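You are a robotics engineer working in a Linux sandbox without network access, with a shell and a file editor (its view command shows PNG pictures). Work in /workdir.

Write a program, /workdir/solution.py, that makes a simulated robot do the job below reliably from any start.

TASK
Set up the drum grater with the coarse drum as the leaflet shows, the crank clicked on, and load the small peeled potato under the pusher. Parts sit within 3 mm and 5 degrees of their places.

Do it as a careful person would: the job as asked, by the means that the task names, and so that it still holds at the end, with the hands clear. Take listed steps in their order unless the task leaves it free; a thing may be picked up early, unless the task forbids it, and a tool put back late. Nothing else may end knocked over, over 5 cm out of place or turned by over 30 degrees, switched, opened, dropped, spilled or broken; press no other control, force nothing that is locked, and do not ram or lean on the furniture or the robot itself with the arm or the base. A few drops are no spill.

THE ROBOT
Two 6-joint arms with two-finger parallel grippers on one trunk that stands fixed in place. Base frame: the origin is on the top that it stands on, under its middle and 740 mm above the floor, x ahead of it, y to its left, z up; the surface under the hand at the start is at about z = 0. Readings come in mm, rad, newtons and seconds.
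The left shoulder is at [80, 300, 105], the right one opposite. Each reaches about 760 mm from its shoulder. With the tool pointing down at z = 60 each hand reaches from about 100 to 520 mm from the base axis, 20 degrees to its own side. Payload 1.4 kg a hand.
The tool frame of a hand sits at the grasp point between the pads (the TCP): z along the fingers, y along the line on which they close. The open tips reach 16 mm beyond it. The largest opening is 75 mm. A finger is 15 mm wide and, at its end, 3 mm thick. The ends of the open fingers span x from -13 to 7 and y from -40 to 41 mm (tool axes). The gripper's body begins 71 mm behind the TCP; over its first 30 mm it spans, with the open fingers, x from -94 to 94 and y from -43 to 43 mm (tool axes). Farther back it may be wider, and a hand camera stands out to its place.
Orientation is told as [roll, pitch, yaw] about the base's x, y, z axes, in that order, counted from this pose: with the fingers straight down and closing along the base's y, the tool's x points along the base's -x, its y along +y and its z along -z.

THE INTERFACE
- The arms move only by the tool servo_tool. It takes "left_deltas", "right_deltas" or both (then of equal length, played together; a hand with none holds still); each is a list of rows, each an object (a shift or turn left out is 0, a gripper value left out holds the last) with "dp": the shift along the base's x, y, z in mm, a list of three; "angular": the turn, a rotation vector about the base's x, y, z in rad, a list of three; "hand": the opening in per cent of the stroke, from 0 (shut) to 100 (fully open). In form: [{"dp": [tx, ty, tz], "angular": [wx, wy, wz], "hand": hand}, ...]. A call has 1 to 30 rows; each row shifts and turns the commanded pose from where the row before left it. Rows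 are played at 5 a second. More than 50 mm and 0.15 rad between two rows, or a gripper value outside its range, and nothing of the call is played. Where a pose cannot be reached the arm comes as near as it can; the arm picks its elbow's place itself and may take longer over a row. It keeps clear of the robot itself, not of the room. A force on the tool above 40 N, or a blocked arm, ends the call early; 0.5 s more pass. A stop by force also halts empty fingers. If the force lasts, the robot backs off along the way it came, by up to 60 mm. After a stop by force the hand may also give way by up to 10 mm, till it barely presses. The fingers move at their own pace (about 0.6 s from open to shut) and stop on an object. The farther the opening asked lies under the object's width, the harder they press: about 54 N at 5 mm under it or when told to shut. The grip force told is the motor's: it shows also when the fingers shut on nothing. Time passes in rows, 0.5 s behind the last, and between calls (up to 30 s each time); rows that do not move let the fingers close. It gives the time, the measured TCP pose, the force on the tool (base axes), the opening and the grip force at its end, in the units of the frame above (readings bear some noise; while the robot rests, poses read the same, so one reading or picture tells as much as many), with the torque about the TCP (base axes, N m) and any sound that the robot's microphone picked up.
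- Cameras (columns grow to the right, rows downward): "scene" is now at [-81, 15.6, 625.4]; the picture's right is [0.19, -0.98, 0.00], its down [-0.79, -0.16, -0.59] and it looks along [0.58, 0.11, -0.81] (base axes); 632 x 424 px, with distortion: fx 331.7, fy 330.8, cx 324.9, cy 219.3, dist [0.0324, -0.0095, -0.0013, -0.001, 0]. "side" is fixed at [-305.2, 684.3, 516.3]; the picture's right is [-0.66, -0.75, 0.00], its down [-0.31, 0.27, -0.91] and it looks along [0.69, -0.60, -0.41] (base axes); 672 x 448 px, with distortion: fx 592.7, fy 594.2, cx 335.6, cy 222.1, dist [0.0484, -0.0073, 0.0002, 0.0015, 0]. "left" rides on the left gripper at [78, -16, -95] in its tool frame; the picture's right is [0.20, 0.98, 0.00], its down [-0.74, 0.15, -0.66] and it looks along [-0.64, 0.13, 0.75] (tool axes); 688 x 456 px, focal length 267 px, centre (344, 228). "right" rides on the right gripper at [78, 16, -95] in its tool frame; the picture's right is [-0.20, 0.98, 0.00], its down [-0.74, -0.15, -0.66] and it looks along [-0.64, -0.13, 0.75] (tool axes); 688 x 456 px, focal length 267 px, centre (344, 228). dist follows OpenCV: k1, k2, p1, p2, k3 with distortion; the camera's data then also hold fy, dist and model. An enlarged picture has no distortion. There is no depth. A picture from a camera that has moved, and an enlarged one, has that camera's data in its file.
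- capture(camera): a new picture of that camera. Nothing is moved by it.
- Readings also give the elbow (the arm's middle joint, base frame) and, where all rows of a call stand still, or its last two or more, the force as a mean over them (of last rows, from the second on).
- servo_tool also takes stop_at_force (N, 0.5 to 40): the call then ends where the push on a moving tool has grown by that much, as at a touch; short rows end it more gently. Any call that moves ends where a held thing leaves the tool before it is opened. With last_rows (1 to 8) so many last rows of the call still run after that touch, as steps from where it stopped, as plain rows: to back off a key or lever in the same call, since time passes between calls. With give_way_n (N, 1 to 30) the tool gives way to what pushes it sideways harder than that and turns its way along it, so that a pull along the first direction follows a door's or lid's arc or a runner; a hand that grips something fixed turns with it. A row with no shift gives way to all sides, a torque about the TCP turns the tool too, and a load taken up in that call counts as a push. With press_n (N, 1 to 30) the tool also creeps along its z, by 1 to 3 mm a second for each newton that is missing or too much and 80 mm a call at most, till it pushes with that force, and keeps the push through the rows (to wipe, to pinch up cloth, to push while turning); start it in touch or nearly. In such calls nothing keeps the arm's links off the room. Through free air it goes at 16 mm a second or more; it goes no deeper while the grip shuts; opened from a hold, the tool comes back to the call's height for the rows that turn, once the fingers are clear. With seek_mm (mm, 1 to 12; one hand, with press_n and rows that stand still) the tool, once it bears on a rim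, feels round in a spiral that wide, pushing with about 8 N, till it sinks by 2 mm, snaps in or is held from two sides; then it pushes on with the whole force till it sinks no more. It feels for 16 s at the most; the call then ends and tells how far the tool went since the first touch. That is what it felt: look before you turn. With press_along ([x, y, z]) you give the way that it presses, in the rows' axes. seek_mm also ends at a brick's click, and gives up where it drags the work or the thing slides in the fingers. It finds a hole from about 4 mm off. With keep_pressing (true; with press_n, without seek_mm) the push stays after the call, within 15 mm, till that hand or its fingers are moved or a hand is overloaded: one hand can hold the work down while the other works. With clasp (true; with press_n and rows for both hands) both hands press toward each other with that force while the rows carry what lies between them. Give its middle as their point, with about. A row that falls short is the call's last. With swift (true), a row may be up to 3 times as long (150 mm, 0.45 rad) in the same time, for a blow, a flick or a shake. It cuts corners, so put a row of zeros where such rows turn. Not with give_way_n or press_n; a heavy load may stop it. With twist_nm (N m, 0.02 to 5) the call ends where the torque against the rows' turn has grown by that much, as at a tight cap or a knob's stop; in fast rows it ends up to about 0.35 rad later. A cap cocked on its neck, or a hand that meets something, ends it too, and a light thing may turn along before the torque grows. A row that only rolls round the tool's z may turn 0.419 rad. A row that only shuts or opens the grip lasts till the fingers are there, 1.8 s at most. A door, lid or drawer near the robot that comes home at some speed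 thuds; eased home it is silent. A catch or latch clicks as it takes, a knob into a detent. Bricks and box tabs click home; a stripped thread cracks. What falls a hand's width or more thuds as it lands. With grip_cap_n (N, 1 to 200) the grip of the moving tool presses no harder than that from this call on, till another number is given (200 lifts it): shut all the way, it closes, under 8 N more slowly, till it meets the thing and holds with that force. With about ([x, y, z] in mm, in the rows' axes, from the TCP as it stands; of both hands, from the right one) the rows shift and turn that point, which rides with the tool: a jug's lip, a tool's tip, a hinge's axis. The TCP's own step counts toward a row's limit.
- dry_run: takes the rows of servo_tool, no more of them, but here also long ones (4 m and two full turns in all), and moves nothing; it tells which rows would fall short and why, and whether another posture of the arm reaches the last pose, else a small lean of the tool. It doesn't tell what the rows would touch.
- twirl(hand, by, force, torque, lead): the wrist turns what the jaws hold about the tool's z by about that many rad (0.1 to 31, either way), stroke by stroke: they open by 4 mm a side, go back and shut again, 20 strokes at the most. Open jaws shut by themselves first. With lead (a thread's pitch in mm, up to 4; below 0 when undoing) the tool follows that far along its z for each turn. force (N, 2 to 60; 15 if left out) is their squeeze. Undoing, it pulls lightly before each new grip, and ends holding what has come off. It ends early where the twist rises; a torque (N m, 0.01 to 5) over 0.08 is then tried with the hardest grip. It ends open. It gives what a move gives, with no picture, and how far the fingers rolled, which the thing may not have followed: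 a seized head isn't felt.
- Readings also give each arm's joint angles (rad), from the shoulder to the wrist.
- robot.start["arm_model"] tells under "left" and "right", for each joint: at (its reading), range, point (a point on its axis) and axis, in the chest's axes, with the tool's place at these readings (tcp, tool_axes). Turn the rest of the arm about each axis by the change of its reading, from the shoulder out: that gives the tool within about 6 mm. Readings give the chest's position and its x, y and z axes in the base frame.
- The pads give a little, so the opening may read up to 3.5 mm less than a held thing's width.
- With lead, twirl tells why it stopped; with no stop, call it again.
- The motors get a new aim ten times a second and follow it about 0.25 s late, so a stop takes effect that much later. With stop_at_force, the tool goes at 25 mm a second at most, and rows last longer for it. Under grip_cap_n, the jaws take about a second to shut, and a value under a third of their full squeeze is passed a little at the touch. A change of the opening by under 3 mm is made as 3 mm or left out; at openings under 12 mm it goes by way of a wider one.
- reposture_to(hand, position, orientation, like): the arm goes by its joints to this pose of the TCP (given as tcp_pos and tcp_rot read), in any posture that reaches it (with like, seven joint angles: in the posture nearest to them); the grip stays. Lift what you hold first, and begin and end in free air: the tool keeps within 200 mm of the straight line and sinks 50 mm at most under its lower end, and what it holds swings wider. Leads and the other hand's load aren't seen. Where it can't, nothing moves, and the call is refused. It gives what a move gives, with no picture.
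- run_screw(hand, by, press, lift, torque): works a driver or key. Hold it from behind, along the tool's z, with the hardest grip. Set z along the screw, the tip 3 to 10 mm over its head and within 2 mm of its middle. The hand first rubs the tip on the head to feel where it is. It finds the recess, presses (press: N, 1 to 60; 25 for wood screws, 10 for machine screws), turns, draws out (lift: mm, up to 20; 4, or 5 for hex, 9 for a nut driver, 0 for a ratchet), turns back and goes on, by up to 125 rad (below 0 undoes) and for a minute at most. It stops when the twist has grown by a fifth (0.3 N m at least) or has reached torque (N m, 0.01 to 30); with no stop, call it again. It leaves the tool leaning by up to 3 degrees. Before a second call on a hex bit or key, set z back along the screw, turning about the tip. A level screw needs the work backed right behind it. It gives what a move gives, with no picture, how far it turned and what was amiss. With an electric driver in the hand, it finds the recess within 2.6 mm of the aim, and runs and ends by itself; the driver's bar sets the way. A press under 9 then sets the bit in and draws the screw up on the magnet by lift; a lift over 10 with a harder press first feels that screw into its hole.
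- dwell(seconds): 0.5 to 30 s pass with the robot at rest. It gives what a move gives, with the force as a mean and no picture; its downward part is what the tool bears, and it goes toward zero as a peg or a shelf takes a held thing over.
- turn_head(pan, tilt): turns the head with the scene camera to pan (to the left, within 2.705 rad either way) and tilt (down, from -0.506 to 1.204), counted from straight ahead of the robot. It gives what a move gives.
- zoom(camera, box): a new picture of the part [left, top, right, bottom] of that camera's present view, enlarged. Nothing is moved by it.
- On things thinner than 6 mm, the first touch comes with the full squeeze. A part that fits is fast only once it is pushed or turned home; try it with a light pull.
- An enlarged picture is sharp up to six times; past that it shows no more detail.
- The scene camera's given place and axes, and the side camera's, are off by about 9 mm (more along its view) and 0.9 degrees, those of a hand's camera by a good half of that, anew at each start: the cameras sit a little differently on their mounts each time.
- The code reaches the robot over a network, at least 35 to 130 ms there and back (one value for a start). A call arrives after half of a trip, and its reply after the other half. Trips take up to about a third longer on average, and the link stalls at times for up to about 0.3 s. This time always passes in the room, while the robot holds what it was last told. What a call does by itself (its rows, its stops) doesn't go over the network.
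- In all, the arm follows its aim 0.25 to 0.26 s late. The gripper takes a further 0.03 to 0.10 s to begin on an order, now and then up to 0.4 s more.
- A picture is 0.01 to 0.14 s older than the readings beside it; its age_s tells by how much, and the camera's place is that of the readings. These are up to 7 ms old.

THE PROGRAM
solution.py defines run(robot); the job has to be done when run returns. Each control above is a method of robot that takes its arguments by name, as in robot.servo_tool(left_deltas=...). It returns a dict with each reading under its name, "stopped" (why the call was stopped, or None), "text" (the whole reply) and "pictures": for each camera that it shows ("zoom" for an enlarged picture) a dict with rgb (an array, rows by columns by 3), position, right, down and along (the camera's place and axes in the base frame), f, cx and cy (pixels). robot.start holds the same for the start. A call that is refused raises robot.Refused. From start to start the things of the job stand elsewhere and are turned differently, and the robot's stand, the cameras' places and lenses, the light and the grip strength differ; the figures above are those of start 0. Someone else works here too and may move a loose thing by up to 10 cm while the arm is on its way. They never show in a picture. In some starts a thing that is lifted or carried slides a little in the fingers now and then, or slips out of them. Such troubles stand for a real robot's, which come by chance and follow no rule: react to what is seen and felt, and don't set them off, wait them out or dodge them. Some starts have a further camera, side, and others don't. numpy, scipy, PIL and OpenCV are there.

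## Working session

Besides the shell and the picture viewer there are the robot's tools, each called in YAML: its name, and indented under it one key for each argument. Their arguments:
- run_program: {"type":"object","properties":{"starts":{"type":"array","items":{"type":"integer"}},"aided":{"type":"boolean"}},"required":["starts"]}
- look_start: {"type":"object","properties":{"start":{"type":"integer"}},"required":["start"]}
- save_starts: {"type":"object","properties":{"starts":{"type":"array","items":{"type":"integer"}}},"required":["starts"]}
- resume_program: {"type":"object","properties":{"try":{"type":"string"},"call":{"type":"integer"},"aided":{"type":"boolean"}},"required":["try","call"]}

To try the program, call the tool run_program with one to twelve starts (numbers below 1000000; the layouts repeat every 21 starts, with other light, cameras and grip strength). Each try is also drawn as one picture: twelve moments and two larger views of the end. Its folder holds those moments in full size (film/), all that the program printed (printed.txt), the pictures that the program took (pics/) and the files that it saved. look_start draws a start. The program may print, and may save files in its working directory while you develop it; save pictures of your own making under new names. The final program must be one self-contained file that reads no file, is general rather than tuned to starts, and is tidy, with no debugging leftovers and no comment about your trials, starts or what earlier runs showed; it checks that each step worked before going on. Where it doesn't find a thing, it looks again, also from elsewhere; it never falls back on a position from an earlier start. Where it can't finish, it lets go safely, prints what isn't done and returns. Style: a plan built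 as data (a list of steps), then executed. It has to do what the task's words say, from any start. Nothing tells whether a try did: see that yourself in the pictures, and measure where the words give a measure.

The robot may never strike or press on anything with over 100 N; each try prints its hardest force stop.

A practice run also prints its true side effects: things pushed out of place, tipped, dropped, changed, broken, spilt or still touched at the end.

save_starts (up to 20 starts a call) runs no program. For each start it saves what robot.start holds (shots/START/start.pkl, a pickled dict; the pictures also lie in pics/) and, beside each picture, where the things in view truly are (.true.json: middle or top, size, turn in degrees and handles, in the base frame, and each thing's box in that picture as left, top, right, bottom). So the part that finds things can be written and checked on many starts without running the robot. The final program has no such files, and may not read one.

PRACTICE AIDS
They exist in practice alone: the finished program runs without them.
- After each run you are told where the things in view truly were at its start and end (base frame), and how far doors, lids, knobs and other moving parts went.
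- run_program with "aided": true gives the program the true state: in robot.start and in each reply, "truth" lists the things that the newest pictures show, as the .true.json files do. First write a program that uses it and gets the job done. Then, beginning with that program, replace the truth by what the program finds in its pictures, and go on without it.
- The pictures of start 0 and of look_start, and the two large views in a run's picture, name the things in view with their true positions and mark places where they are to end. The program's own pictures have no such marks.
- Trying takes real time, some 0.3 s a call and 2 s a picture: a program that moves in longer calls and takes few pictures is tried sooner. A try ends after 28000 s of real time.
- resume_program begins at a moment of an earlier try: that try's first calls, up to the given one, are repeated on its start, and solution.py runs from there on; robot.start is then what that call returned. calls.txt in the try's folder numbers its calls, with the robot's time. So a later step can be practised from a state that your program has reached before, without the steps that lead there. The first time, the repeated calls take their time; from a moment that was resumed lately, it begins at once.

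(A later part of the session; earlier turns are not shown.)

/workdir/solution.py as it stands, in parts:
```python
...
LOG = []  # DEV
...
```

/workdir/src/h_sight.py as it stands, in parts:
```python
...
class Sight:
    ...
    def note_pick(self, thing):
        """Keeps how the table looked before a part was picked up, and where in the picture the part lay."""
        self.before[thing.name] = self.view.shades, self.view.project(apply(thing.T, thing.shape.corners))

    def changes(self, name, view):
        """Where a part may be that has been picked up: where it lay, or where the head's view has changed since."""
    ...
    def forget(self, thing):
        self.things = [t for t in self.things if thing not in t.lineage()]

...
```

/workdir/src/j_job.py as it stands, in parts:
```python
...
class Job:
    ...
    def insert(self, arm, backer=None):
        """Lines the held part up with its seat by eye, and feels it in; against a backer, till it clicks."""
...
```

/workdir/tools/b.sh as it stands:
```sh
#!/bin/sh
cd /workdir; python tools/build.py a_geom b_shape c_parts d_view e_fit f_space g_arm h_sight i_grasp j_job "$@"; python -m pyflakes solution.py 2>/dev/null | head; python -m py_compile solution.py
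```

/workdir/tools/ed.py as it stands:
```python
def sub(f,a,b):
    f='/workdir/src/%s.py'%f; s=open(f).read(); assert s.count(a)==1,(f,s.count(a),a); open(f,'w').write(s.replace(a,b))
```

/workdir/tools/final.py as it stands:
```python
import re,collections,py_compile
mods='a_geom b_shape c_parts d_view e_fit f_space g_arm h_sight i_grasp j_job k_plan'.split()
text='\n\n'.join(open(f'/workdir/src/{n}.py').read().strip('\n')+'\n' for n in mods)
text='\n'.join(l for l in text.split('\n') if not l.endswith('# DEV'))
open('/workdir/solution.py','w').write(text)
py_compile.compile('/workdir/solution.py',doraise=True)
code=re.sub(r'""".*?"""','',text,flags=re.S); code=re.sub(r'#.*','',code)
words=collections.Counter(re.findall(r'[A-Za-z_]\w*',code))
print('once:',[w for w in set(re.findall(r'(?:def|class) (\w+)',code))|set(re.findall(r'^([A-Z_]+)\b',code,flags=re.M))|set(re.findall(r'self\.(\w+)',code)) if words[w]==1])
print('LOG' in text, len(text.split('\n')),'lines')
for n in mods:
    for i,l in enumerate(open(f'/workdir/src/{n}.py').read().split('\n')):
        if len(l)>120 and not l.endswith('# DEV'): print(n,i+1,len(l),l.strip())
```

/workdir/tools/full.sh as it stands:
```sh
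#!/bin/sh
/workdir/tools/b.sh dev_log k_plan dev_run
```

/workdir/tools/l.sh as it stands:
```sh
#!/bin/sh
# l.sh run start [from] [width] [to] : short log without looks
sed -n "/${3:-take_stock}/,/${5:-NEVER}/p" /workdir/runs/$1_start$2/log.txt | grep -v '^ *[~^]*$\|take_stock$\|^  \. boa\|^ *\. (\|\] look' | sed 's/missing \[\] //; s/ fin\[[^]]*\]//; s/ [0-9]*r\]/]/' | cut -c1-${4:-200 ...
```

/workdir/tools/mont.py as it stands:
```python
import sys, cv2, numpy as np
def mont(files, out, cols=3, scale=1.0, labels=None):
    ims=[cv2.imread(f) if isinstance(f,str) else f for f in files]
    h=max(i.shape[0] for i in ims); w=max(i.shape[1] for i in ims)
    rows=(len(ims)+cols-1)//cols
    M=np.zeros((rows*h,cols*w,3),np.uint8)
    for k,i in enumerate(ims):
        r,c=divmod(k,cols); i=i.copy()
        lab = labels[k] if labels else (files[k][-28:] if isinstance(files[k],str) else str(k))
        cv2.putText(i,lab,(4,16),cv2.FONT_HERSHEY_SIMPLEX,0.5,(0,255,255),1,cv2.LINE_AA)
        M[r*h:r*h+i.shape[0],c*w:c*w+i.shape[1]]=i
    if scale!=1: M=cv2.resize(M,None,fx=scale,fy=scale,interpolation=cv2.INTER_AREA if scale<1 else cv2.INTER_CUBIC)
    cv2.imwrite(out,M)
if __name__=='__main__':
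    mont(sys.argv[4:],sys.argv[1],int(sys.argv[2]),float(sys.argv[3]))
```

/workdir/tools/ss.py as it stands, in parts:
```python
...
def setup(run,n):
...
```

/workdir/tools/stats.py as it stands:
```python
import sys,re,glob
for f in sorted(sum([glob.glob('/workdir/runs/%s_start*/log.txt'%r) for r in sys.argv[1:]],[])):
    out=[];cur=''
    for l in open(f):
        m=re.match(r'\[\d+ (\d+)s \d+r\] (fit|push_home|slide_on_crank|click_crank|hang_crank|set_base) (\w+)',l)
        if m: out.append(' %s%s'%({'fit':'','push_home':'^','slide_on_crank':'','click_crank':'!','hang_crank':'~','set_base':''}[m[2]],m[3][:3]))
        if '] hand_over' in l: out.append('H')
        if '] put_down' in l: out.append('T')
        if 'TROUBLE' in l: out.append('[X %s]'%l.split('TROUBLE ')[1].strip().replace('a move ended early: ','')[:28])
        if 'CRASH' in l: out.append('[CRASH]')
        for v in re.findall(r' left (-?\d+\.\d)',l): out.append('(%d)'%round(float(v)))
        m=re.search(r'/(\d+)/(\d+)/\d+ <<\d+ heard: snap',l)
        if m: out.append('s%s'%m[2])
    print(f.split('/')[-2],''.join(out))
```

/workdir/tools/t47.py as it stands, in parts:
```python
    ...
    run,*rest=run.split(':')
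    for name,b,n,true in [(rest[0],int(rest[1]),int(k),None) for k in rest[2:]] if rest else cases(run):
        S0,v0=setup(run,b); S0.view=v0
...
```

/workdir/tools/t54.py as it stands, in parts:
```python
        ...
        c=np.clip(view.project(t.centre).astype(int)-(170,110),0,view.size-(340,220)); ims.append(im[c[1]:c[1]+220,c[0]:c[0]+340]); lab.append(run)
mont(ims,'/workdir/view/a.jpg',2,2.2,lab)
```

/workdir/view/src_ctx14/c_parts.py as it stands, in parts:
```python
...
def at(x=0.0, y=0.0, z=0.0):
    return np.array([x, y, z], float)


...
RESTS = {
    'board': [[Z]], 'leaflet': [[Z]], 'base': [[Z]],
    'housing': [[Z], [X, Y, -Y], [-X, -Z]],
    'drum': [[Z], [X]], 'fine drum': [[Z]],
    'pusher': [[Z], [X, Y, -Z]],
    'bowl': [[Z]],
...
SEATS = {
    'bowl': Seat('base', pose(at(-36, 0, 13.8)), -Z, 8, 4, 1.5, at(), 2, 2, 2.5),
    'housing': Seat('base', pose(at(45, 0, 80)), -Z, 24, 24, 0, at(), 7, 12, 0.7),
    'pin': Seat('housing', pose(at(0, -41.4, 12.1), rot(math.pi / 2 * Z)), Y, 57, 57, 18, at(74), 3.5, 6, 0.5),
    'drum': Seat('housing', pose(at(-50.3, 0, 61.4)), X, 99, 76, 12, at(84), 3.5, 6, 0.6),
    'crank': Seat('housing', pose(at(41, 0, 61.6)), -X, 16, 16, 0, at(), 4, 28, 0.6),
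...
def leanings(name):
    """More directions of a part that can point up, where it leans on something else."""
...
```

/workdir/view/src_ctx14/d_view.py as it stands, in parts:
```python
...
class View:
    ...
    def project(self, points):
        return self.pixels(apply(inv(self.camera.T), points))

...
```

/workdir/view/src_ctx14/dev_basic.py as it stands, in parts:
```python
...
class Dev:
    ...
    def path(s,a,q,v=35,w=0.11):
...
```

```bash
cd /workdir; export OMP_NUM_THREADS=1; tools/full.sh; tools/l.sh 041 1022 | grep -n -E "DROPPED|TRUTH|TROUBLE|survey|pick" | cut -c1-220 | head -70
```

```text
2:  [25 13s] survey 1 bas[357,35,52] hou[442,-171,88] bow[406,346,34] dru[303,217,39] pus[397,-316,47] pot[310,330,32] cra[304,-263,21] pin[292,-139,32]
6:  [88 115s] survey 7 bas[331,35,52] hou[442,-171,88] bow[406,346,34] dru[303,217,39] pus[397,-316,47] pot[310,330,32] cra[304,-263,21] pin[292,-139,32]
9:  [88 115s] pick left bowl grip([48.  0. 36.] w2 back57)
14:    [112 147s] DROPPED bowl [464. 207. 171.]
15:    [112 147s] TROUBLE dropped
18:  [127 158s] survey 12 bas[331,35,52] hou[442,-171,88] dru[303,217,39] pus[397,-316,47] pot[310,330,32] cra[304,-263,21] pin[292,-139,32] bow[481,247,32]
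19:[127 158s] TRUTH bowl [480.0, 247.0, 33.0] 15 seen [481. 247.  32.] up [-0.26 -0.    0.97] 0.62
22:  [127 158s] pick left bowl grip([48.  0. 36.] w2 back62)
30:  [194 227s] survey 22 bas[331,34,52] hou[442,-171,88] dru[303,217,39] pus[397,-316,47] pot[310,330,32] cra[304,-263,21] pin[292,-139,32] bow<0.0 1.3>
33:  [194 227s] pick right housing grip([  0.   0. 140.] w54 back71)
40:    [216 261s] DROPPED housing [435. -69. 251.]
41:    [216 261s] TROUBLE dropped
44:  [231 276s] survey 28 bas[331,34,52] dru[303,217,39] pus[397,-316,47] pot[310,330,32] cra[304,-263,21] pin[292,-139,32] bow<0.0 1.2> hou[500,-106,84]
45:[231 276s] TRUTH housing [499.0, -105.0, 85.0] 20 seen [ 500. -106.   84.] up [ 0.33 -0.13  0.94] 0.52
48:  [231 276s] pick right housing grip([22.  0. 62.] w63 back53)
55:    [258 319s] DROPPED housing [441. -48. 243.]
56:    [258 319s] TROUBLE dropped
59:  [273 334s] survey 34 bas[331,35,52] dru[303,217,39] pus[403,-311,47] pot[310,330,32] cra[305,-259,21] bow<0.0 0.9> hou[491,-106,90] pin[299,-140,20]
60:[273 334s] TRUTH housing [416.0, -12.0, 58.0] 62 seen [ 491. -106.   90.] up [-0.14 -0.    0.99] 0.38
63:  [273 334s] pick left housing grip([  0.   0. 140.] w58 back61)
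64:    [279 362s] TROUBLE the housing is not where it was
65:  [295 380s] survey 36 bas[331,34,52] dru[303,217,39] pus[403,-311,47] pot[310,330,32] cra[305,-259,21] bow<0.0 0.9> pin[300,-141,19] hou[494,-99,89]
66:[295 380s] TRUTH housing [416.0, -12.0, 58.0] 62 seen [494. -99.  89.] up [-0.05 -0.02  1.  ] 0.4
69:  [295 380s] pick right housing grip([  0.   0. 140.] w58 back67)
71:    [310 428s] TROUBLE the housing is not where it was
72:  [325 442s] survey 39 bas[331,35,52] dru[303,217,39] pus[403,-311,47] pot[310,330,32] cra[305,-259,21] bow<0.0 0.9> pin[300,-141,19] hou[494,-97,88]
73:[325 442s] TRUTH housing [416.0, -12.0, 58.0] 62 seen [494. -97.  88.] up [0.04 0.   1.  ] 0.43
76:  [325 442s] pick right housing grip([  0.   0. 125.] w54 back71)
77:    [330 468s] TROUBLE the housing is not where it was
78:  [346 484s] survey 41 missing ['housing'] bas[331,35,52] dru[303,217,39] pus[403,-311,47] pot[310,330,32] cra[305,-259,21] bow<0.0 0.9> pin[300,-141,19]
79:  [360 506s] survey 42 bas[331,35,52] dru[303,217,39] pus[403,-311,47] pot[310,330,32] cra[305,-259,21] bow<0.0 0.9> pin[300,-141,19] hou[490,-107,91]
80:[364 533s] TRUTH housing [416.0, -12.0, 58.0] 62 seen [ 490. -107.   91.] up [-0.15  0.    0.99] 0.39
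83:  [364 533s] pick left housing grip([  0.   0. 140.] w58 back69)
85:    [379 557s] TROUBLE the housing is not where it was
86:  [395 575s] survey 45 bas[331,35,52] dru[303,217,39] pus[403,-311,47] pot[310,330,32] cra[305,-259,21] bow<0.0 0.9> pin[300,-141,19] hou[493,-101,89]
87:[395 575s] TRUTH housing [416.0, -12.0, 58.0] 62 seen [ 493. -101.   89.] up [-0.07 -0.01  1.  ] 0.38
90:  [395 575s] pick right housing grip([  0.   0. 140.] w58 back65)
92:    [400 616s] TROUBLE the housing lies otherwise than it seemed
93:  [417 632s] survey 47 bas[331,35,52] dru[303,217,39] pus[403,-311,47] pot[310,330,32] cra[305,-259,21] bow<0.0 0.9> pin[300,-141,19] hou[493,-103,89]
94:[417 632s] TRUTH housing [416.0, -12.0, 58.0] 62 seen [ 493. -103.   89.] up [-0.1  -0.01  1.  ] 0.39
97:  [417 632s] pick left housing grip([  0.   0. 140.] w58 back69)
99:    [430 669s] TROUBLE the housing is not where it was
100:  [446 687s] survey 50 bas[331,35,52] dru[303,217,39] pus[403,-311,47] pot[310,330,32] cra[305,-259,21] bow<0.0 0.8> pin[300,-141,19] hou[509,-98,80]
101:[446 687s] TRUTH housing [416.0, -12.0, 58.0] 62 seen [509. -98.  80.] up [0.02 0.06 1.  ] 0.42
104:  [446 687s] pick left housing grip([  0.   0. 140.] w54 back68)
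105:    [452 716s] TROUBLE the housing is not where it was
106:  [468 733s] survey 52 bas[331,35,52] dru[303,217,39] pus[403,-311,47] pot[310,330,32] cra[305,-259,21] bow<0.0 0.9> pin[300,-141,19] hou[493,-101,89]
107:[468 733s] TRUTH housing [416.0, -12.0, 58.0] 62 seen [ 493. -101.   89.] up [-0.07 -0.01  1.  ] 0.38
```

```bash
cd /workdir/tools; export OMP_NUM_THREADS=1; cat > t57.py <<'EOF'
from ss import *
import re
run=sys.argv[1]
S0,v0=setup(run,28); S0.view=v0; S0.note_pick(S0['housing']); ref=S0.before
S,view=setup(run,34); S.forget(S['housing']); S.before=ref
im=view.rgb[...,::-1].copy(); c=view.project(at(430,-40,60)).astype(int)
ch=S.changes('housing',view)
cv2.imwrite('/workdir/view/a.jpg',np.hstack([cv2.resize(x[c[1]-200:c[1]+200,c[0]-250:c[0]+250],None,fx=1.5,fy=1.5) for x in (im,np.uint8(im*(0.4+0.6*ch[...,None])))]))
EOF
python t57.py 041_start1022
```

```text
(no output)
```

View /workdir/view/a.jpg

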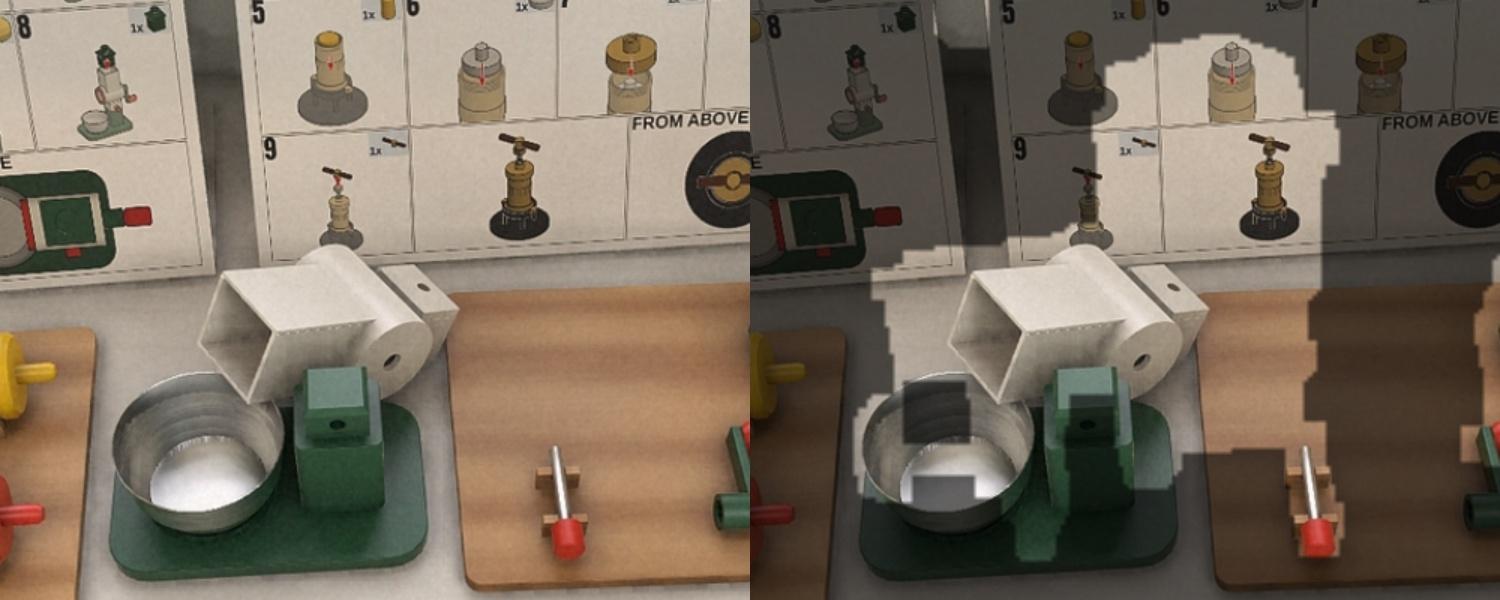

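```bash
cd /workdir; export OMP_NUM_THREADS=1; python - <<'EOF'
import sys
sys.path.insert(0,'tools')
from ed import sub
sub('c_parts',"while name in ('bowl', 'pin', 'drum', 'crank', 'pusher'):","while name in SEATS and name != 'potato':")
sub('h_sight','''        for ups, is_leaning in [*((ups, False) for ups in RESTS[thing.name]), (leanings(thing.name), True)]:
''','''        odd = [] if thing.name == 'housing' and changed.all() else leanings(thing.name)
        for ups, is_leaning in [*((ups, False) for ups in RESTS[thing.name]), (odd, True)]:
''')
EOF
tools/full.sh; cd tools; time GRIP=1 python t47.py 041_start1022:housing:28:34:36:41; grep -l "DROPPED housing" ../runs/0*/log.txt; grep -l "pick .* housing" ../runs/0[23]*/log.txt | wc -l
```

```text
   grips [[6, 15, 45, 65], [0, 0, 2, 8]] [0.   0.88 0.47]
041_start1022 housing 28 34 true None was [ 491. -106.   90.] now [415. -13.  58.] 0.62 share 1.00 mask 0.045 47s DIFF
   grips [[6, 15, 45, 64], [0, 0, 2, 9]] [0.   0.88 0.47]
041_start1022 housing 28 36 true None was [494. -99.  89.] now [415. -13.  58.] 0.63 share 1.00 mask 0.057 38s DIFF
   grips [[6, 15, 45, 65], [0, 0, 2, 8]] [0.   0.88 0.47]
041_start1022 housing 28 41 true None was None now [415. -13.  58.] 0.64 share 1.00 mask 0.069 41s DIFF
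../runs/031_start13/log.txt
../runs/031_start14/log.txt
../runs/031_start16/log.txt
../runs/031_start17/log.txt
../runs/031_start19/log.txt
../runs/034_start0/log.txt
../runs/034_start1/log.txt
../runs/034_start8/log.txt
../runs/039_start1008/log.txt
../runs/039_start1009/log.txt
../runs/039_start1010/log.txt
../runs/039_start1012/log.txt
../runs/040_start1016/log.txt
../runs/040_start1017/log.txt
../runs/040_start1018/log.txt
../runs/040_start1019/log.txt
../runs/040_start1020/log.txt
../runs/041_start1021/log.txt
../runs/041_start1022/log.txt
../runs/041_start1023/log.txt
../runs/041_start1024/log.txt
../runs/041_start1025/log.txt
52
real	2m10.357s
user	2m10.764s
sys	0m0.504s
```

```bash
cd /workdir/tools; export OMP_NUM_THREADS=1; sed 's/for name,b,n,true in \[(rest\[0\],int(rest\[1\]),int(k),None) for k in rest\[2:\]\] if rest else cases(run):/for name,b,n,true in [c for c in cases(run) if c[0]=="housing"]:/' t47.py > t58.py
(MAXC=1 timeout 540 python t58.py 039_start1008 039_start1009 039_start1010 039_start1012 040_start1016 040_start1017 040_start1018 > /tmp/a.txt 2>&1 &
MAXC=1 timeout 540 python t58.py 040_start1019 040_start1020 041_start1021 041_start1023 041_start1024 041_start1025 034_start0 034_start1 034_start8 > /tmp/b.txt 2>&1; wait); cat /tmp/a.txt /tmp/b.txt
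```

```text
039_start1008 housing 22 28 true [417.0, -156.0, 41.0] was [ 416. -156.   42.] now [ 416. -156.   42.] 0.84 share 1.00 mask 0.066 7s 
039_start1008 housing 28 33 true [410.0, -136.0, 41.0] was [ 409. -136.   42.] now [ 409. -136.   42.] 0.93 share 1.00 mask 0.020 6s 
039_start1009 housing 22 28 true [180.0, -636.0, 41.0] was [ 83. 568.  36.] now False False share 0.00 mask 0.051 28s DIFF
039_start1010 housing 22 29 true [300.0, -263.0, 51.0] was [ 299. -263.   52.] now [ 299. -263.   52.] 0.68 share 1.00 mask 0.054 7s 
039_start1010 housing 29 36 true [404.0, -146.0, 46.0] was [ 403. -147.   47.] now [ 403. -147.   47.] 0.6 share 1.00 mask 0.070 5s 
039_start1012 housing 22 27 true [466.0, -267.0, 41.0] was [ 466. -267.   42.] now [ 466. -267.   42.] 0.72 share 1.00 mask 0.033 5s 
039_start1012 housing 29 34 true [396.0, -192.0, 41.0] was [ 395. -192.   42.] now [ 395. -192.   42.] 0.76 share 1.00 mask 0.082 6s 
040_start1016 housing 23 28 true [427.0, -34.0, 41.0] was [427. -34.  42.] now [427. -34.  42.] 0.7 share 1.00 mask 0.047 6s 
040_start1016 housing 28 33 true [441.0, 10.0, 48.0] was [441.  10.  48.] now [441.  10.  48.] 0.69 share 1.00 mask 0.041 6s 
040_start1016 housing 33 39 true [136.0, 93.0, 78.0] was [136.  94.  78.] now [136.  94.  78.] 0.69 share 1.00 mask 0.084 3s 
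040_start1016 housing 42 50 true [211.0, -509.0, 223.0] was [ 211. -510.  223.] now False False share 0.00 mask 0.165 51s DIFF
040_start1017 housing 22 27 true [435.0, -213.0, 51.0] was [ 435. -213.   52.] now [ 435. -213.   52.] 0.72 share 1.00 mask 0.028 5s 
040_start1017 housing 27 33 true [410.0, -108.0, 51.0] was [ 409. -109.   52.] now [ 409. -109.   52.] 0.69 share 1.00 mask 0.035 5s 
040_start1017 housing 33 39 true [412.0, -111.0, 51.0] was [ 411. -112.   52.] now [ 411. -112.   52.] 0.71 share 1.00 mask 0.016 5s 
040_start1018 housing 22 27 true [391.0, -119.0, 51.0] was [ 405. -200.   52.] now [ 405. -200.   52.] 0.65 share 1.00 mask 0.026 6s 
040_start1018 housing 27 33 true [391.0, -119.0, 51.0] was [ 390. -119.   51.] now [ 390. -119.   51.] 0.64 share 1.00 mask 0.077 9s 
040_start1018 housing 33 39 true [305.0, -99.0, 47.0] was [ 304. -100.   49.] now [ 304. -100.   49.] 0.63 share 1.00 mask 0.040 7s 
040_start1019 housing 23 29 true [493.0, 26.0, 31.0] was [481.  26.  44.] now [491.  26.  33.] 0.62 share 1.00 mask 0.130 8s DIFF
040_start1020 housing 17 22 true [380.0, -120.0, 41.0] was [ 380. -121.   41.] now [ 380. -121.   41.] 0.75 share 1.00 mask 0.030 6s 
040_start1020 housing 22 27 true [409.0, -112.0, 31.0] was [ 407. -112.   32.] now [ 407. -112.   32.] 0.69 share 1.00 mask 0.079 6s 
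040_start1020 housing 27 32 true [411.0, -99.0, 31.0] was [410. -99.  32.] now [410. -99.  32.] 0.7 share 1.00 mask 0.031 6s 
040_start1020 housing 32 39 true [414.0, -97.0, 31.0] was [413. -97.  32.] now [413. -97.  32.] 0.7 share 1.00 mask 0.041 5s 
040_start1020 housing 39 45 true [418.0, -94.0, 31.0] was [417. -94.  32.] now [417. -94.  32.] 0.69 share 1.00 mask 0.015 5s 
040_start1020 housing 45 51 true [74.0, -128.0, 31.0] was [  73. -128.   32.] now [  73. -128.   32.] 0.74 share 1.00 mask 0.068 6s 
041_start1021 housing 23 34 true [442.0, -39.0, 32.0] was [439. -39.  36.] now [439. -39.  36.] 0.7 share 1.00 mask 0.277 9s 
041_start1021 housing 35 44 true [459.0, 131.0, 35.0] was [458. 132.  36.] now [458. 132.  36.] 0.62 share 1.00 mask 0.261 10s 
041_start1023 housing 21 27 true [380.0, -129.0, 41.0] was [ 377. -138.   42.] now [ 377. -138.   42.] 0.58 share 1.00 mask 0.027 6s 
041_start1023 housing 27 33 true [438.0, 60.0, 49.0] was [436.  51.  49.] now [436.  51.  49.] 0.56 share 1.00 mask 0.058 8s 
041_start1024 housing 16 22 true [382.0, -217.0, 34.0] was [ 372. -213.   47.] now [ 372. -213.   47.] 0.71 share 1.00 mask 0.070 6s 
041_start1024 housing 22 28 true [341.0, -277.0, 51.0] was [ 341. -278.   52.] now [ 341. -278.   52.] 0.64 share 1.00 mask 0.032 5s 
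041_start1025 housing 22 28 true [453.0, -4.0, 41.0] was [452.  -5.  41.] now [452.  -5.  41.] 0.75 share 1.00 mask 0.072 6s 
041_start1025 housing 28 34 true [486.0, 41.0, 41.0] was [484.  41.  42.] now [484.  41.  42.] 0.65 share 1.00 mask 0.060 6s 
034_start0 housing 7 13 true [392.0, -30.0, 78.0] was [391. -30.  78.] now [391. -30.  78.] 0.68 share 1.00 mask 0.111 3s 
034_start0 housing 13 18 true [460.0, 15.0, 31.0] was [459.  15.  32.] now [459.  15.  32.] 0.67 share 1.00 mask 0.137 7s 
034_start0 housing 18 30 true None was [ 138. -109.   78.] now [ 138. -109.   78.] 0.7 share 1.00 mask 0.109 3s 
034_start0 housing 133 138 true [85.0, -144.0, 31.0] was [  83. -144.   32.] now [  83. -144.   32.] 0.78 share 1.00 mask 0.060 5s 
034_start0 housing 144 150 true [90.0, -138.0, 31.0] was [  88. -138.   32.] now [  88. -138.   32.] 0.78 share 1.00 mask 0.067 5s 
034_start1 housing 57 64 true [383.0, -395.0, 41.0] was [ 383. -395.   42.] now [ 383. -395.   42.] 0.82 share 1.00 mask 0.046 6s 
034_start1 housing 64 74 true [403.0, -282.0, 41.0] was [ 403. -282.   41.] now [ 403. -282.   42.] 0.81 share 1.00 mask 0.060 7s 
034_start1 housing 74 134 true [256.0, 330.0, 33.0] was [256. 331.  33.] now [256. 331.  33.] 0.68 share 1.00 mask 0.142 9s 
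034_start8 housing 153 164 true [226.0, -32.0, 46.0] was [226. -32.  45.] now [225. -32.  46.] 0.75 share 1.00 mask 0.062 7s 
034_start8 housing 164 170 true [217.0, -50.0, 62.0] was [232. -25.  88.] now [230. -25.  92.] 0.67 share 1.00 mask 0.034 3s DIFF
034_start8 housing 170 175 true [217.0, -50.0, 62.0] was [216. -50.  63.] now [216. -50.  63.] 0.79 share 1.00 mask 0.023 6s 
034_start8 housing 175 181 true [219.0, -47.0, 62.0] was [218. -47.  63.] now [218. -47.  63.] 0.8 share 1.00 mask 0.020 6s 
034_start8 housing 181 187 true [219.0, -29.0, 52.0] was [222. -29.  46.] now [219. -29.  52.] 0.57 share 1.00 mask 0.023 6s DIFF
034_start8 housing 187 193 true [219.0, -28.0, 52.0] was [222. -29.  46.] now [219. -28.  52.] 0.57 share 1.00 mask 0.011 5s DIFF
034_start8 housing 193 199 true [219.0, -27.0, 52.0] was [222. -27.  46.] now [219. -27.  52.] 0.58 share 1.00 mask 0.032 6s DIFF
034_start8 housing 199 205 true [218.0, -25.0, 52.0] was [221. -25.  46.] now [218. -24.  52.] 0.58 share 1.00 mask 0.011 5s DIFF
```

```bash
cd /workdir; python tools/final.py; tools/full.sh; tail -12 solution.py
```

```text
once: ['__len__', '__getitem__']
False 2873 lines
    for step in PLAN:
        if not step.is_done(job, step.part):
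            print('Not done: %s.' % step.aim)


_run=run
def run(robot):
    TALK[0]=robot=Talk(robot)
    try: _run(robot)
    except Exception:
        say(traceback.format_exc()); print(traceback.format_exc()[-600:])
    import resource; say('end','MB',resource.getrusage(0).ru_maxrss//1024,'cpu',round(time.process_time()))
```

run_program:
  starts: [71,72,73,74,75]

```text
start 71: the program ran to its end; ended at 1049 s after 827 calls; force stops 0; side effects: none; picture: runs/042_start71/film.png
truly, at the start (base frame, mm): drum grater base middle [250.0, -138.0, 52.0], turned -86.0 degrees; small steel bowl middle [359.0, 184.0, 34.0], turned -91.0 degrees; grater housing middle [408.0, -125.0, 41.0], turned 121.0 degrees; locking pin middle [231.0, -318.0, 31.0], turned -88.0 degrees; coarse grating drum middle [253.0, 57.0, 41.0], turned 46.0 degrees; small peeled potato middle [171.0, 210.0, 20.0], turned 20.0 degrees; potato pusher middle [397.0, -537.0, 42.0], turned 14.0 degrees; grater crank middle [244.0, -441.0, 21.0], turned -2.0 degrees; sev press leaflet middle [557.0, -323.0, 133.0], turned -90.0 degrees; orange napkin middle [274.0, 369.0, 17.0], its own corners [[375.0, 436.0, 1.0], [328.0, 362.0, 1.0], [208.0, 280.0, 1.0], [163.0, 383.0, 1.0]], 28% lying open; housing board middle [300.0, -385.0, 13.0], turned -92.0 degrees; drum grater leaflet middle [557.0, 176.0, 133.0], turned -86.0 degrees; drum board middle [310.0, 114.0, 12.0], turned -91.0 degrees; fine grating drum middle [358.0, 55.0, 41.0], turned 46.0 degrees
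truly, at the end (base frame, mm): drum grater base middle [266.0, -141.0, 52.0], turned -88.0 degrees; small steel bowl middle [266.0, -106.0, 38.0], turned -101.0 degrees; grater housing middle [268.0, -184.0, 158.0], turned -88.0 degrees; locking pin middle [263.0, -185.0, 91.0], turned -89.0 degrees; coarse grating drum middle [268.0, -188.0, 141.0], turned -178.0 degrees; small peeled potato middle [268.0, -185.0, 188.0], turned -45.0 degrees; potato pusher middle [267.0, -185.0, 245.0], turned 92.0 degrees; grater crank middle [270.0, -254.0, 116.0], turned -50.0 degrees; orange napkin middle [274.0, 369.0, 17.0], its own corners [[375.0, 436.0, 1.0], [328.0, 362.0, 1.0], [208.0, 280.0, 1.0], [163.0, 383.0, 1.0]], 28% lying open; housing board middle [300.0, -385.0, 13.0], turned -92.0 degrees

start 72: the program ran to its end; ended at 1113 s after 927 calls; force stops 0; side effects: none; picture: runs/042_start72/film.png
truly, at the start (base frame, mm): drum grater base middle [337.0, 54.0, 52.0], turned 166.0 degrees; small steel bowl middle [406.0, 346.0, 35.0], turned -90.0 degrees; grater housing middle [429.0, -149.0, 88.0], turned -89.0 degrees; locking pin middle [286.0, -159.0, 31.0], turned -86.0 degrees; coarse grating drum middle [303.0, 216.0, 41.0], turned 90.0 degrees; small peeled potato middle [296.0, 344.0, 31.0], turned -70.0 degrees; potato pusher middle [452.0, -276.0, 47.0], turned 57.0 degrees; grater crank middle [304.0, -281.0, 21.0], turned 1.0 degrees; fine grating drum middle [408.0, 216.0, 41.0], turned 90.0 degrees; drum board middle [358.0, 274.0, 12.0], turned -90.0 degrees; housing board middle [358.0, -223.0, 13.0], turned -89.0 degrees; drum grater leaflet middle [616.0, 283.0, 133.0], turned -86.0 degrees; sev press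 leaflet middle [607.0, -173.0, 133.0], turned -90.0 degrees; orange napkin middle [324.0, 519.0, 17.0], its own corners [[425.0, 587.0, 1.0], [378.0, 512.0, 1.0], [258.0, 430.0, 1.0], [213.0, 533.0, 1.0]], 28% lying open
truly, at the end (base frame, mm): drum grater base middle [311.0, 32.0, 52.0], turned -90.0 degrees; small steel bowl middle [312.0, 68.0, 38.0], turned -55.0 degrees; grater housing middle [312.0, -11.0, 158.0], turned -90.0 degrees; locking pin middle [307.0, -12.0, 91.0], turned -90.0 degrees; coarse grating drum middle [312.0, -15.0, 141.0], turned -178.0 degrees; small peeled potato middle [311.0, -14.0, 188.0], turned -102.0 degrees; potato pusher middle [311.0, -11.0, 245.0], turned 90.0 degrees; grater crank middle [312.0, -81.0, 116.0], turned -70.0 degrees; orange napkin middle [324.0, 519.0, 17.0], its own corners [[425.0, 586.0, 1.0], [378.0, 512.0, 1.0], [258.0, 430.0, 1.0], [213.0, 533.0, 1.0]], 28% lying open
truly, parts that move: window handle turns from 0 (shut) to 90 (open) degrees: 0 at the start, 0 to 0 on the way, 0 at the end

start 73: the program ran to its end; ended at 1073 s after 857 calls; force stops 0; side effects: none; picture: runs/042_start73/film.png
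truly, at the start (base frame, mm): drum grater base middle [367.0, 24.0, 52.0], turned 176.0 degrees; small steel bowl middle [406.0, 346.0, 35.0], turned -90.0 degrees; grater housing middle [425.0, -147.0, 88.0], turned -90.0 degrees; locking pin middle [282.0, -155.0, 31.0], turned -87.0 degrees; coarse grating drum middle [303.0, 216.0, 41.0], turned 90.0 degrees; small peeled potato middle [220.0, 276.0, 21.0], turned -175.0 degrees; potato pusher middle [448.0, -320.0, 47.0], turned 58.0 degrees; grater crank middle [298.0, -277.0, 21.0], turned 0.0 degrees; fine grating drum middle [408.0, 216.0, 41.0], turned 90.0 degrees; drum board middle [358.0, 274.0, 12.0], turned -90.0 degrees; housing board middle [353.0, -220.0, 13.0], turned -90.0 degrees; drum grater leaflet middle [615.0, 327.0, 133.0], turned -86.0 degrees; sev press leaflet middle [607.0, -173.0, 133.0], turned -90.0 degrees; orange napkin middle [324.0, 519.0, 17.0], its own corners [[425.0, 587.0, 1.0], [378.0, 512.0, 1.0], [258.0, 430.0, 1.0], [213.0, 533.0, 1.0]], 28% lying open
truly, at the end (base frame, mm): drum grater base middle [329.0, 26.0, 52.0], turned -90.0 degrees; small steel bowl middle [330.0, 62.0, 38.0], turned -103.0 degrees; grater housing middle [329.0, -19.0, 158.0], turned -90.0 degrees; locking pin middle [324.0, -20.0, 91.0], turned -89.0 degrees; coarse grating drum middle [329.0, -23.0, 141.0], turned -179.0 degrees; small peeled potato middle [331.0, -20.0, 188.0], turned 124.0 degrees; potato pusher middle [330.0, -18.0, 245.0], turned 90.0 degrees; grater crank middle [329.0, -88.0, 116.0], turned -129.0 degrees; orange napkin middle [324.0, 519.0, 17.0], its own corners [[425.0, 587.0, 1.0], [378.0, 512.0, 1.0], [258.0, 430.0, 1.0], [213.0, 533.0, 1.0]], 28% lying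 open

start 74: the program ran to its end; ended at 1190 s after 968 calls; force stops 0; side effects: none; picture: runs/042_start74/film.png
truly, at the start (base frame, mm): drum grater base middle [334.0, 36.0, 52.0], turned 14.0 degrees; small steel bowl middle [406.0, 346.0, 35.0], turned -90.0 degrees; grater housing middle [442.0, -195.0, 88.0], turned -133.0 degrees; locking pin middle [286.0, -152.0, 31.0], turned -89.0 degrees; coarse grating drum middle [303.0, 216.0, 41.0], turned 90.0 degrees; small peeled potato middle [224.0, 283.0, 22.0], turned -80.0 degrees; potato pusher middle [394.0, -324.0, 47.0], turned 169.0 degrees; grater crank middle [298.0, -275.0, 21.0], turned -2.0 degrees; fine grating drum middle [408.0, 216.0, 41.0], turned 90.0 degrees; drum board middle [358.0, 274.0, 12.0], turned -90.0 degrees; housing board middle [354.0, -219.0, 13.0], turned -92.0 degrees; drum grater leaflet middle [619.0, 309.0, 133.0], turned -91.0 degrees; sev press leaflet middle [607.0, -173.0, 133.0], turned -90.0 degrees; orange napkin middle [324.0, 519.0, 17.0], its own corners [[425.0, 587.0, 1.0], [378.0, 512.0, 1.0], [258.0, 430.0, 1.0], [213.0, 533.0, 1.0]], 28% lying open
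truly, at the end (base frame, mm): drum grater base middle [326.0, 34.0, 52.0], turned -90.0 degrees; small steel bowl middle [325.0, 69.0, 38.0], turned -132.0 degrees; grater housing middle [326.0, -10.0, 158.0], turned -88.0 degrees; locking pin middle [321.0, -12.0, 91.0], turned -88.0 degrees; coarse grating drum middle [326.0, -15.0, 141.0], turned -178.0 degrees; small peeled potato middle [323.0, -14.0, 188.0], turned -97.0 degrees; potato pusher middle [324.0, -10.0, 246.0], turned -88.0 degrees; grater crank middle [328.0, -80.0, 115.0], turned -24.0 degrees; orange napkin middle [324.0, 519.0, 17.0], its own corners [[425.0, 587.0, 1.0], [378.0, 512.0, 1.0], [258.0, 430.0, 1.0], [213.0, 533.0, 1.0]], 28% lying open
Trouble: the crank is not where it was.

start 75: the program ran to its end; ended at 1181 s after 923 calls; force stops 0; side effects: none; picture: runs/042_start75/film.png
truly, at the start (base frame, mm): drum grater base middle [256.0, -137.0, 52.0], turned -91.0 degrees; small steel bowl middle [354.0, 193.0, 34.0], turned -87.0 degrees; grater housing middle [380.0, -120.0, 41.0], turned -114.0 degrees; locking pin middle [235.0, -319.0, 31.0], turned -88.0 degrees; coarse grating drum middle [259.0, 58.0, 41.0], turned 48.0 degrees; small peeled potato middle [224.0, 163.0, 31.0], turned 126.0 degrees; potato pusher middle [340.0, -527.0, 44.0], turned 110.0 degrees; grater crank middle [250.0, -442.0, 21.0], turned -1.0 degrees; sev press leaflet middle [557.0, -323.0, 133.0], turned -90.0 degrees; orange napkin middle [274.0, 369.0, 17.0], its own corners [[375.0, 436.0, 1.0], [328.0, 362.0, 1.0], [208.0, 280.0, 1.0], [163.0, 383.0, 1.0]], 28% lying open; housing board middle [305.0, -384.0, 13.0], turned -91.0 degrees; drum grater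 leaflet middle [564.0, 140.0, 133.0], turned -90.0 degrees; drum board middle [310.0, 118.0, 12.0], turned -87.0 degrees; fine grating drum middle [364.0, 63.0, 41.0], turned 48.0 degrees
truly, at the end (base frame, mm): drum grater base middle [256.0, -138.0, 52.0], turned -91.0 degrees; small steel bowl middle [257.0, -102.0, 38.0], turned -109.0 degrees; grater housing middle [255.0, -182.0, 158.0], turned -91.0 degrees; locking pin middle [250.0, -182.0, 91.0], turned -91.0 degrees; coarse grating drum middle [255.0, -186.0, 141.0], turned 179.0 degrees; small peeled potato middle [253.0, -185.0, 188.0], turned 95.0 degrees; potato pusher middle [253.0, -181.0, 246.0], turned -91.0 degrees; grater crank middle [252.0, -251.0, 115.0], turned -176.0 degrees; orange napkin middle [274.0, 369.0, 17.0], its own corners [[375.0, 436.0, 1.0], [328.0, 362.0, 1.0], [208.0, 280.0, 1.0], [163.0, 383.0, 1.0]], 28% lying open; housing board middle [305.0, -384.0, 13.0], turned -91.0 degrees
```

```bash
cd /workdir; export OMP_NUM_THREADS=1; ls runs | tail -6; cd tools; python stats.py 042; for s in 71 72 73 74 75; do echo == $s; grep -E "TROUBLE|left the tool|heard|\] end" ../runs/042_start$s/log.txt | cut -c1-200; done
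```

```text
041_start1025
042_start71
042_start72
042_start73
042_start74
042_start75
042_start71  bas bow(0) houH(-2) pinH(-1) ^pin dru(-1) ^dru cra(-6)s15 pot(-1) pus(0)
042_start72  bas bow(0) hou(-2) pin(36)(-2) ^pin dru(0) ^dru cra(-8)s22 ~cra ~cra pot(-2) pus(-2)
042_start73  bas bow(0) hou(-1) pin(-1) ^pin dru(0) ^pin ^dru cra(-4)s14 pot(-4) pus(-1)
042_start74  bas bow(0) hou(-1) pin(-2) ^pin dru(0) ^dru cra[X the crank is not where it wa] cra(-6)s17 ~cra ~cra ~cra pot(-1) pus(0)
042_start75  bow(0) houH(-2) pinH(-1) ^pin dru(0) ^dru cra(-6)s17 ~cra pot(-2) pusT(21)(-1)
== 71
    . off 0.6 0.4 38.7~0.6/0/0/4 36.1~0.4/0/0/3 34.8~1.7/0/1/2 32.6~0.9/0/1/3 30.9~1.0/0/2/2 29.2~0.3/0/3/4 28.6~0.5/1/3/4 28.4~0.3/2/4/4 27.9~0.0/3/1/6 19.5~1.4/1/3/6 18.2~0.6/1/3/5 18.7~0.3/2/5/5 18
[827 1048s 1605r] end MB 606 cpu 144
== 72
    . off 0.8 0.7 38.7~0.7/0/0/4 34.5~0.7/0/1/5 32.0~0.5/0/1/4 29.5~0.8/0/0/3 24.1~0.7/0/0/3 18.5~0.6/0/5/5 17.6~1.2/1/4/4 17.4~1.0/2/5/5 17.1~0.8/3/7/7 17.0~0.9/4/8/9 16.8~1.0/5/9/10 16.5~0.7/7/11/10
[927 1113s 1766r] end MB 615 cpu 169
== 73
    . off 0.5 0.7 38.5~0.4/0/0/5 34.8~1.2/0/-0/4 30.5~1.3/0/0/2 27.8~1.0/0/1/4 21.6~1.2/0/2/4 18.5~1.2/0/5/3 17.8~0.7/1/4/4 17.6~0.6/2/6/5 17.3~0.6/3/5/7 17.2~0.6/4/8/8 17.0~0.5/5/8/9 16.6~0.6/7/11/10
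[857 1072s 1626r] end MB 610 cpu 153
== 74
    [525 669s 995r] TROUBLE the crank is not where it was
    . off 0.5 0.6 38.9~0.6/0/1/5 36.0~1.4/0/1/4 34.2~0.4/0/2/5 32.3~0.5/0/0/4 30.9~1.0/0/2/4 30.0~1.2/1/1/2 25.0~1.1/0/1/3 24.3~1.0/1/1/4 19.8~1.2/0/2/4 19.6~1.5/1/3/4 19.0~1.3/2/4/5 18.4~1.1/3/4/6 17
[968 1189s 1755r] end MB 610 cpu 162
== 75
    . off 0.5 0.4 38.8~0.6/0/1/4 35.7~0.7/0/1/3 31.8~0.9/0/2/4 29.3~0.7/0/0/3 22.9~1.4/0/3/5 19.9~2.0/0/3/4 18.6~3.1/1/4/4 17.8~3.1/2/5/7 16.9~3.4/3/7/9 16.4~3.4/4/8/9 15.8~3.4/5/9/11 15.5~3.3/7/11/13
[923 1179s 1862r] end MB 633 cpu 176
```

View /workdir/runs/042_start74/film.png

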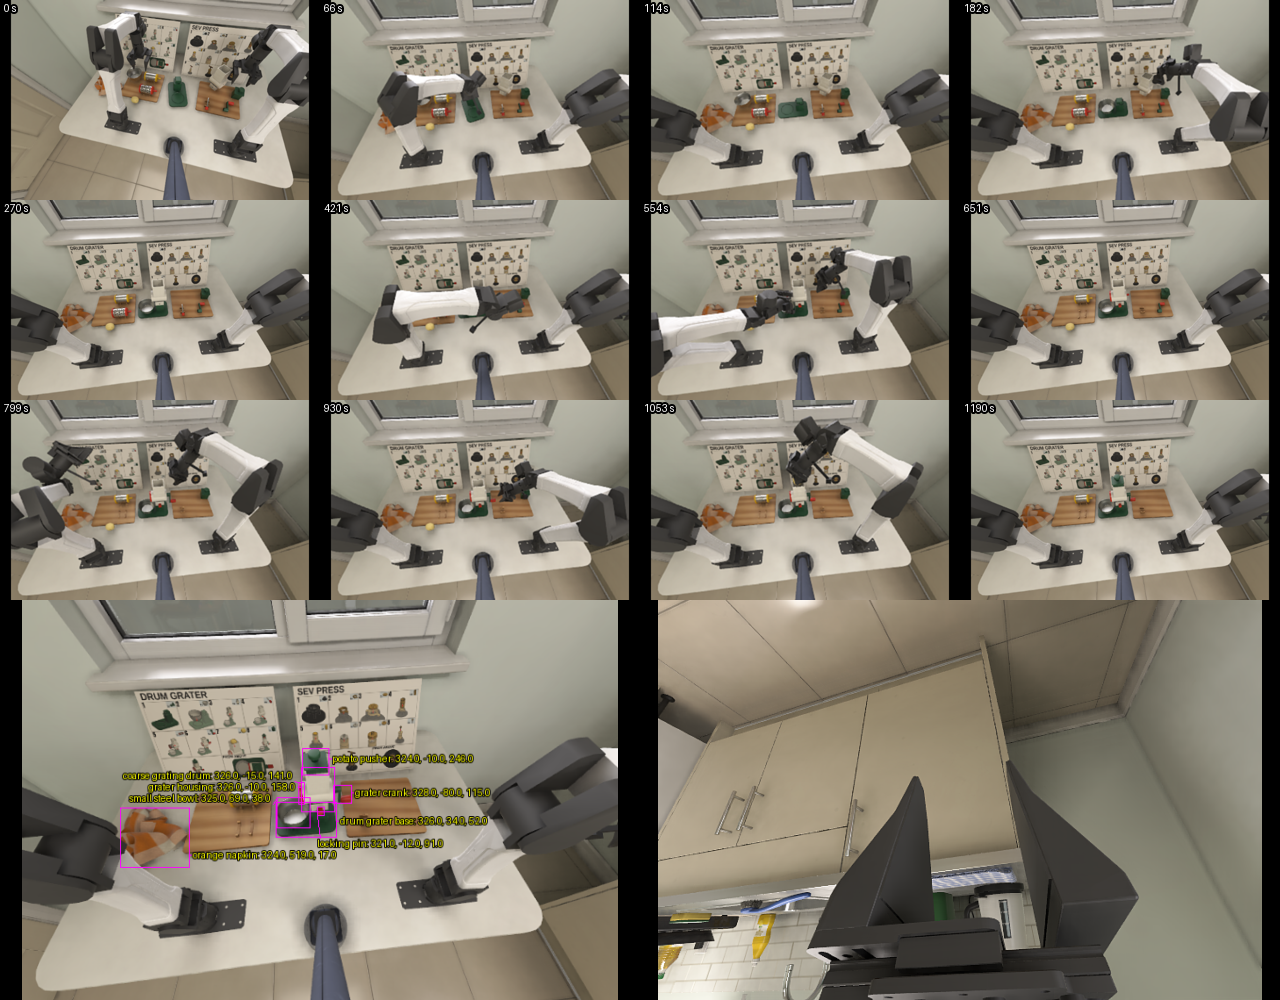

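```bash
cd /workdir; python tools/final.py; grep -c "DEV\|LOG" solution.py; head -30 solution.py; cp solution.py view/final_a.py; cat tools/final.py
```

```text
once: ['__len__', '__getitem__']
False 2873 lines
0
"""Sets up the drum grater with the coarse drum, clicks the crank on, and loads the potato under the pusher.

Things are found by fitting their shapes to the edges in the pictures. The job is the list PLAN at the
end of this file: before each step the robot looks over the table, and takes the first step that is not done.
"""

import collections
import functools
import itertools
import math
import re

import cv2
import numpy as np
from scipy.spatial.distance import cdist
from scipy.spatial.transform import Rotation

# ----------------------------------------------------------------------------
# Poses: 4 x 4 matrices, millimetres and radians
# ----------------------------------------------------------------------------

X, Y, Z = np.eye(3)
DEG = math.pi / 180


def unit(v):
    v = np.asarray(v, float)
    return v / np.maximum(np.linalg.norm(v, axis=-1, keepdims=True), 1e-12)


import re,collections,py_compile
mods='a_geom b_shape c_parts d_view e_fit f_space g_arm h_sight i_grasp j_job k_plan'.split()
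text='\n\n'.join(open(f'/workdir/src/{n}.py').read().strip('\n')+'\n' for n in mods)
text='\n'.join(l for l in text.split('\n') if not l.endswith('# DEV'))
open('/workdir/solution.py','w').write(text)
py_compile.compile('/workdir/solution.py',doraise=True)
code=re.sub(r'""".*?"""','',text,flags=re.S); code=re.sub(r'#.*','',code)
words=collections.Counter(re.findall(r'[A-Za-z_]\w*',code))
print('once:',[w for w in set(re.findall(r'(?:def|class) (\w+)',code))|set(re.findall(r'^([A-Z_]+)\b',code,flags=re.M))|set(re.findall(r'self\.(\w+)',code)) if words[w]==1])
print('LOG' in text, len(text.split('\n')),'lines')
for n in mods:
    for i,l in enumerate(open(f'/workdir/src/{n}.py').read().split('\n')):
        if len(l)>120 and not l.endswith('# DEV'): print(n,i+1,len(l),l.strip())
```

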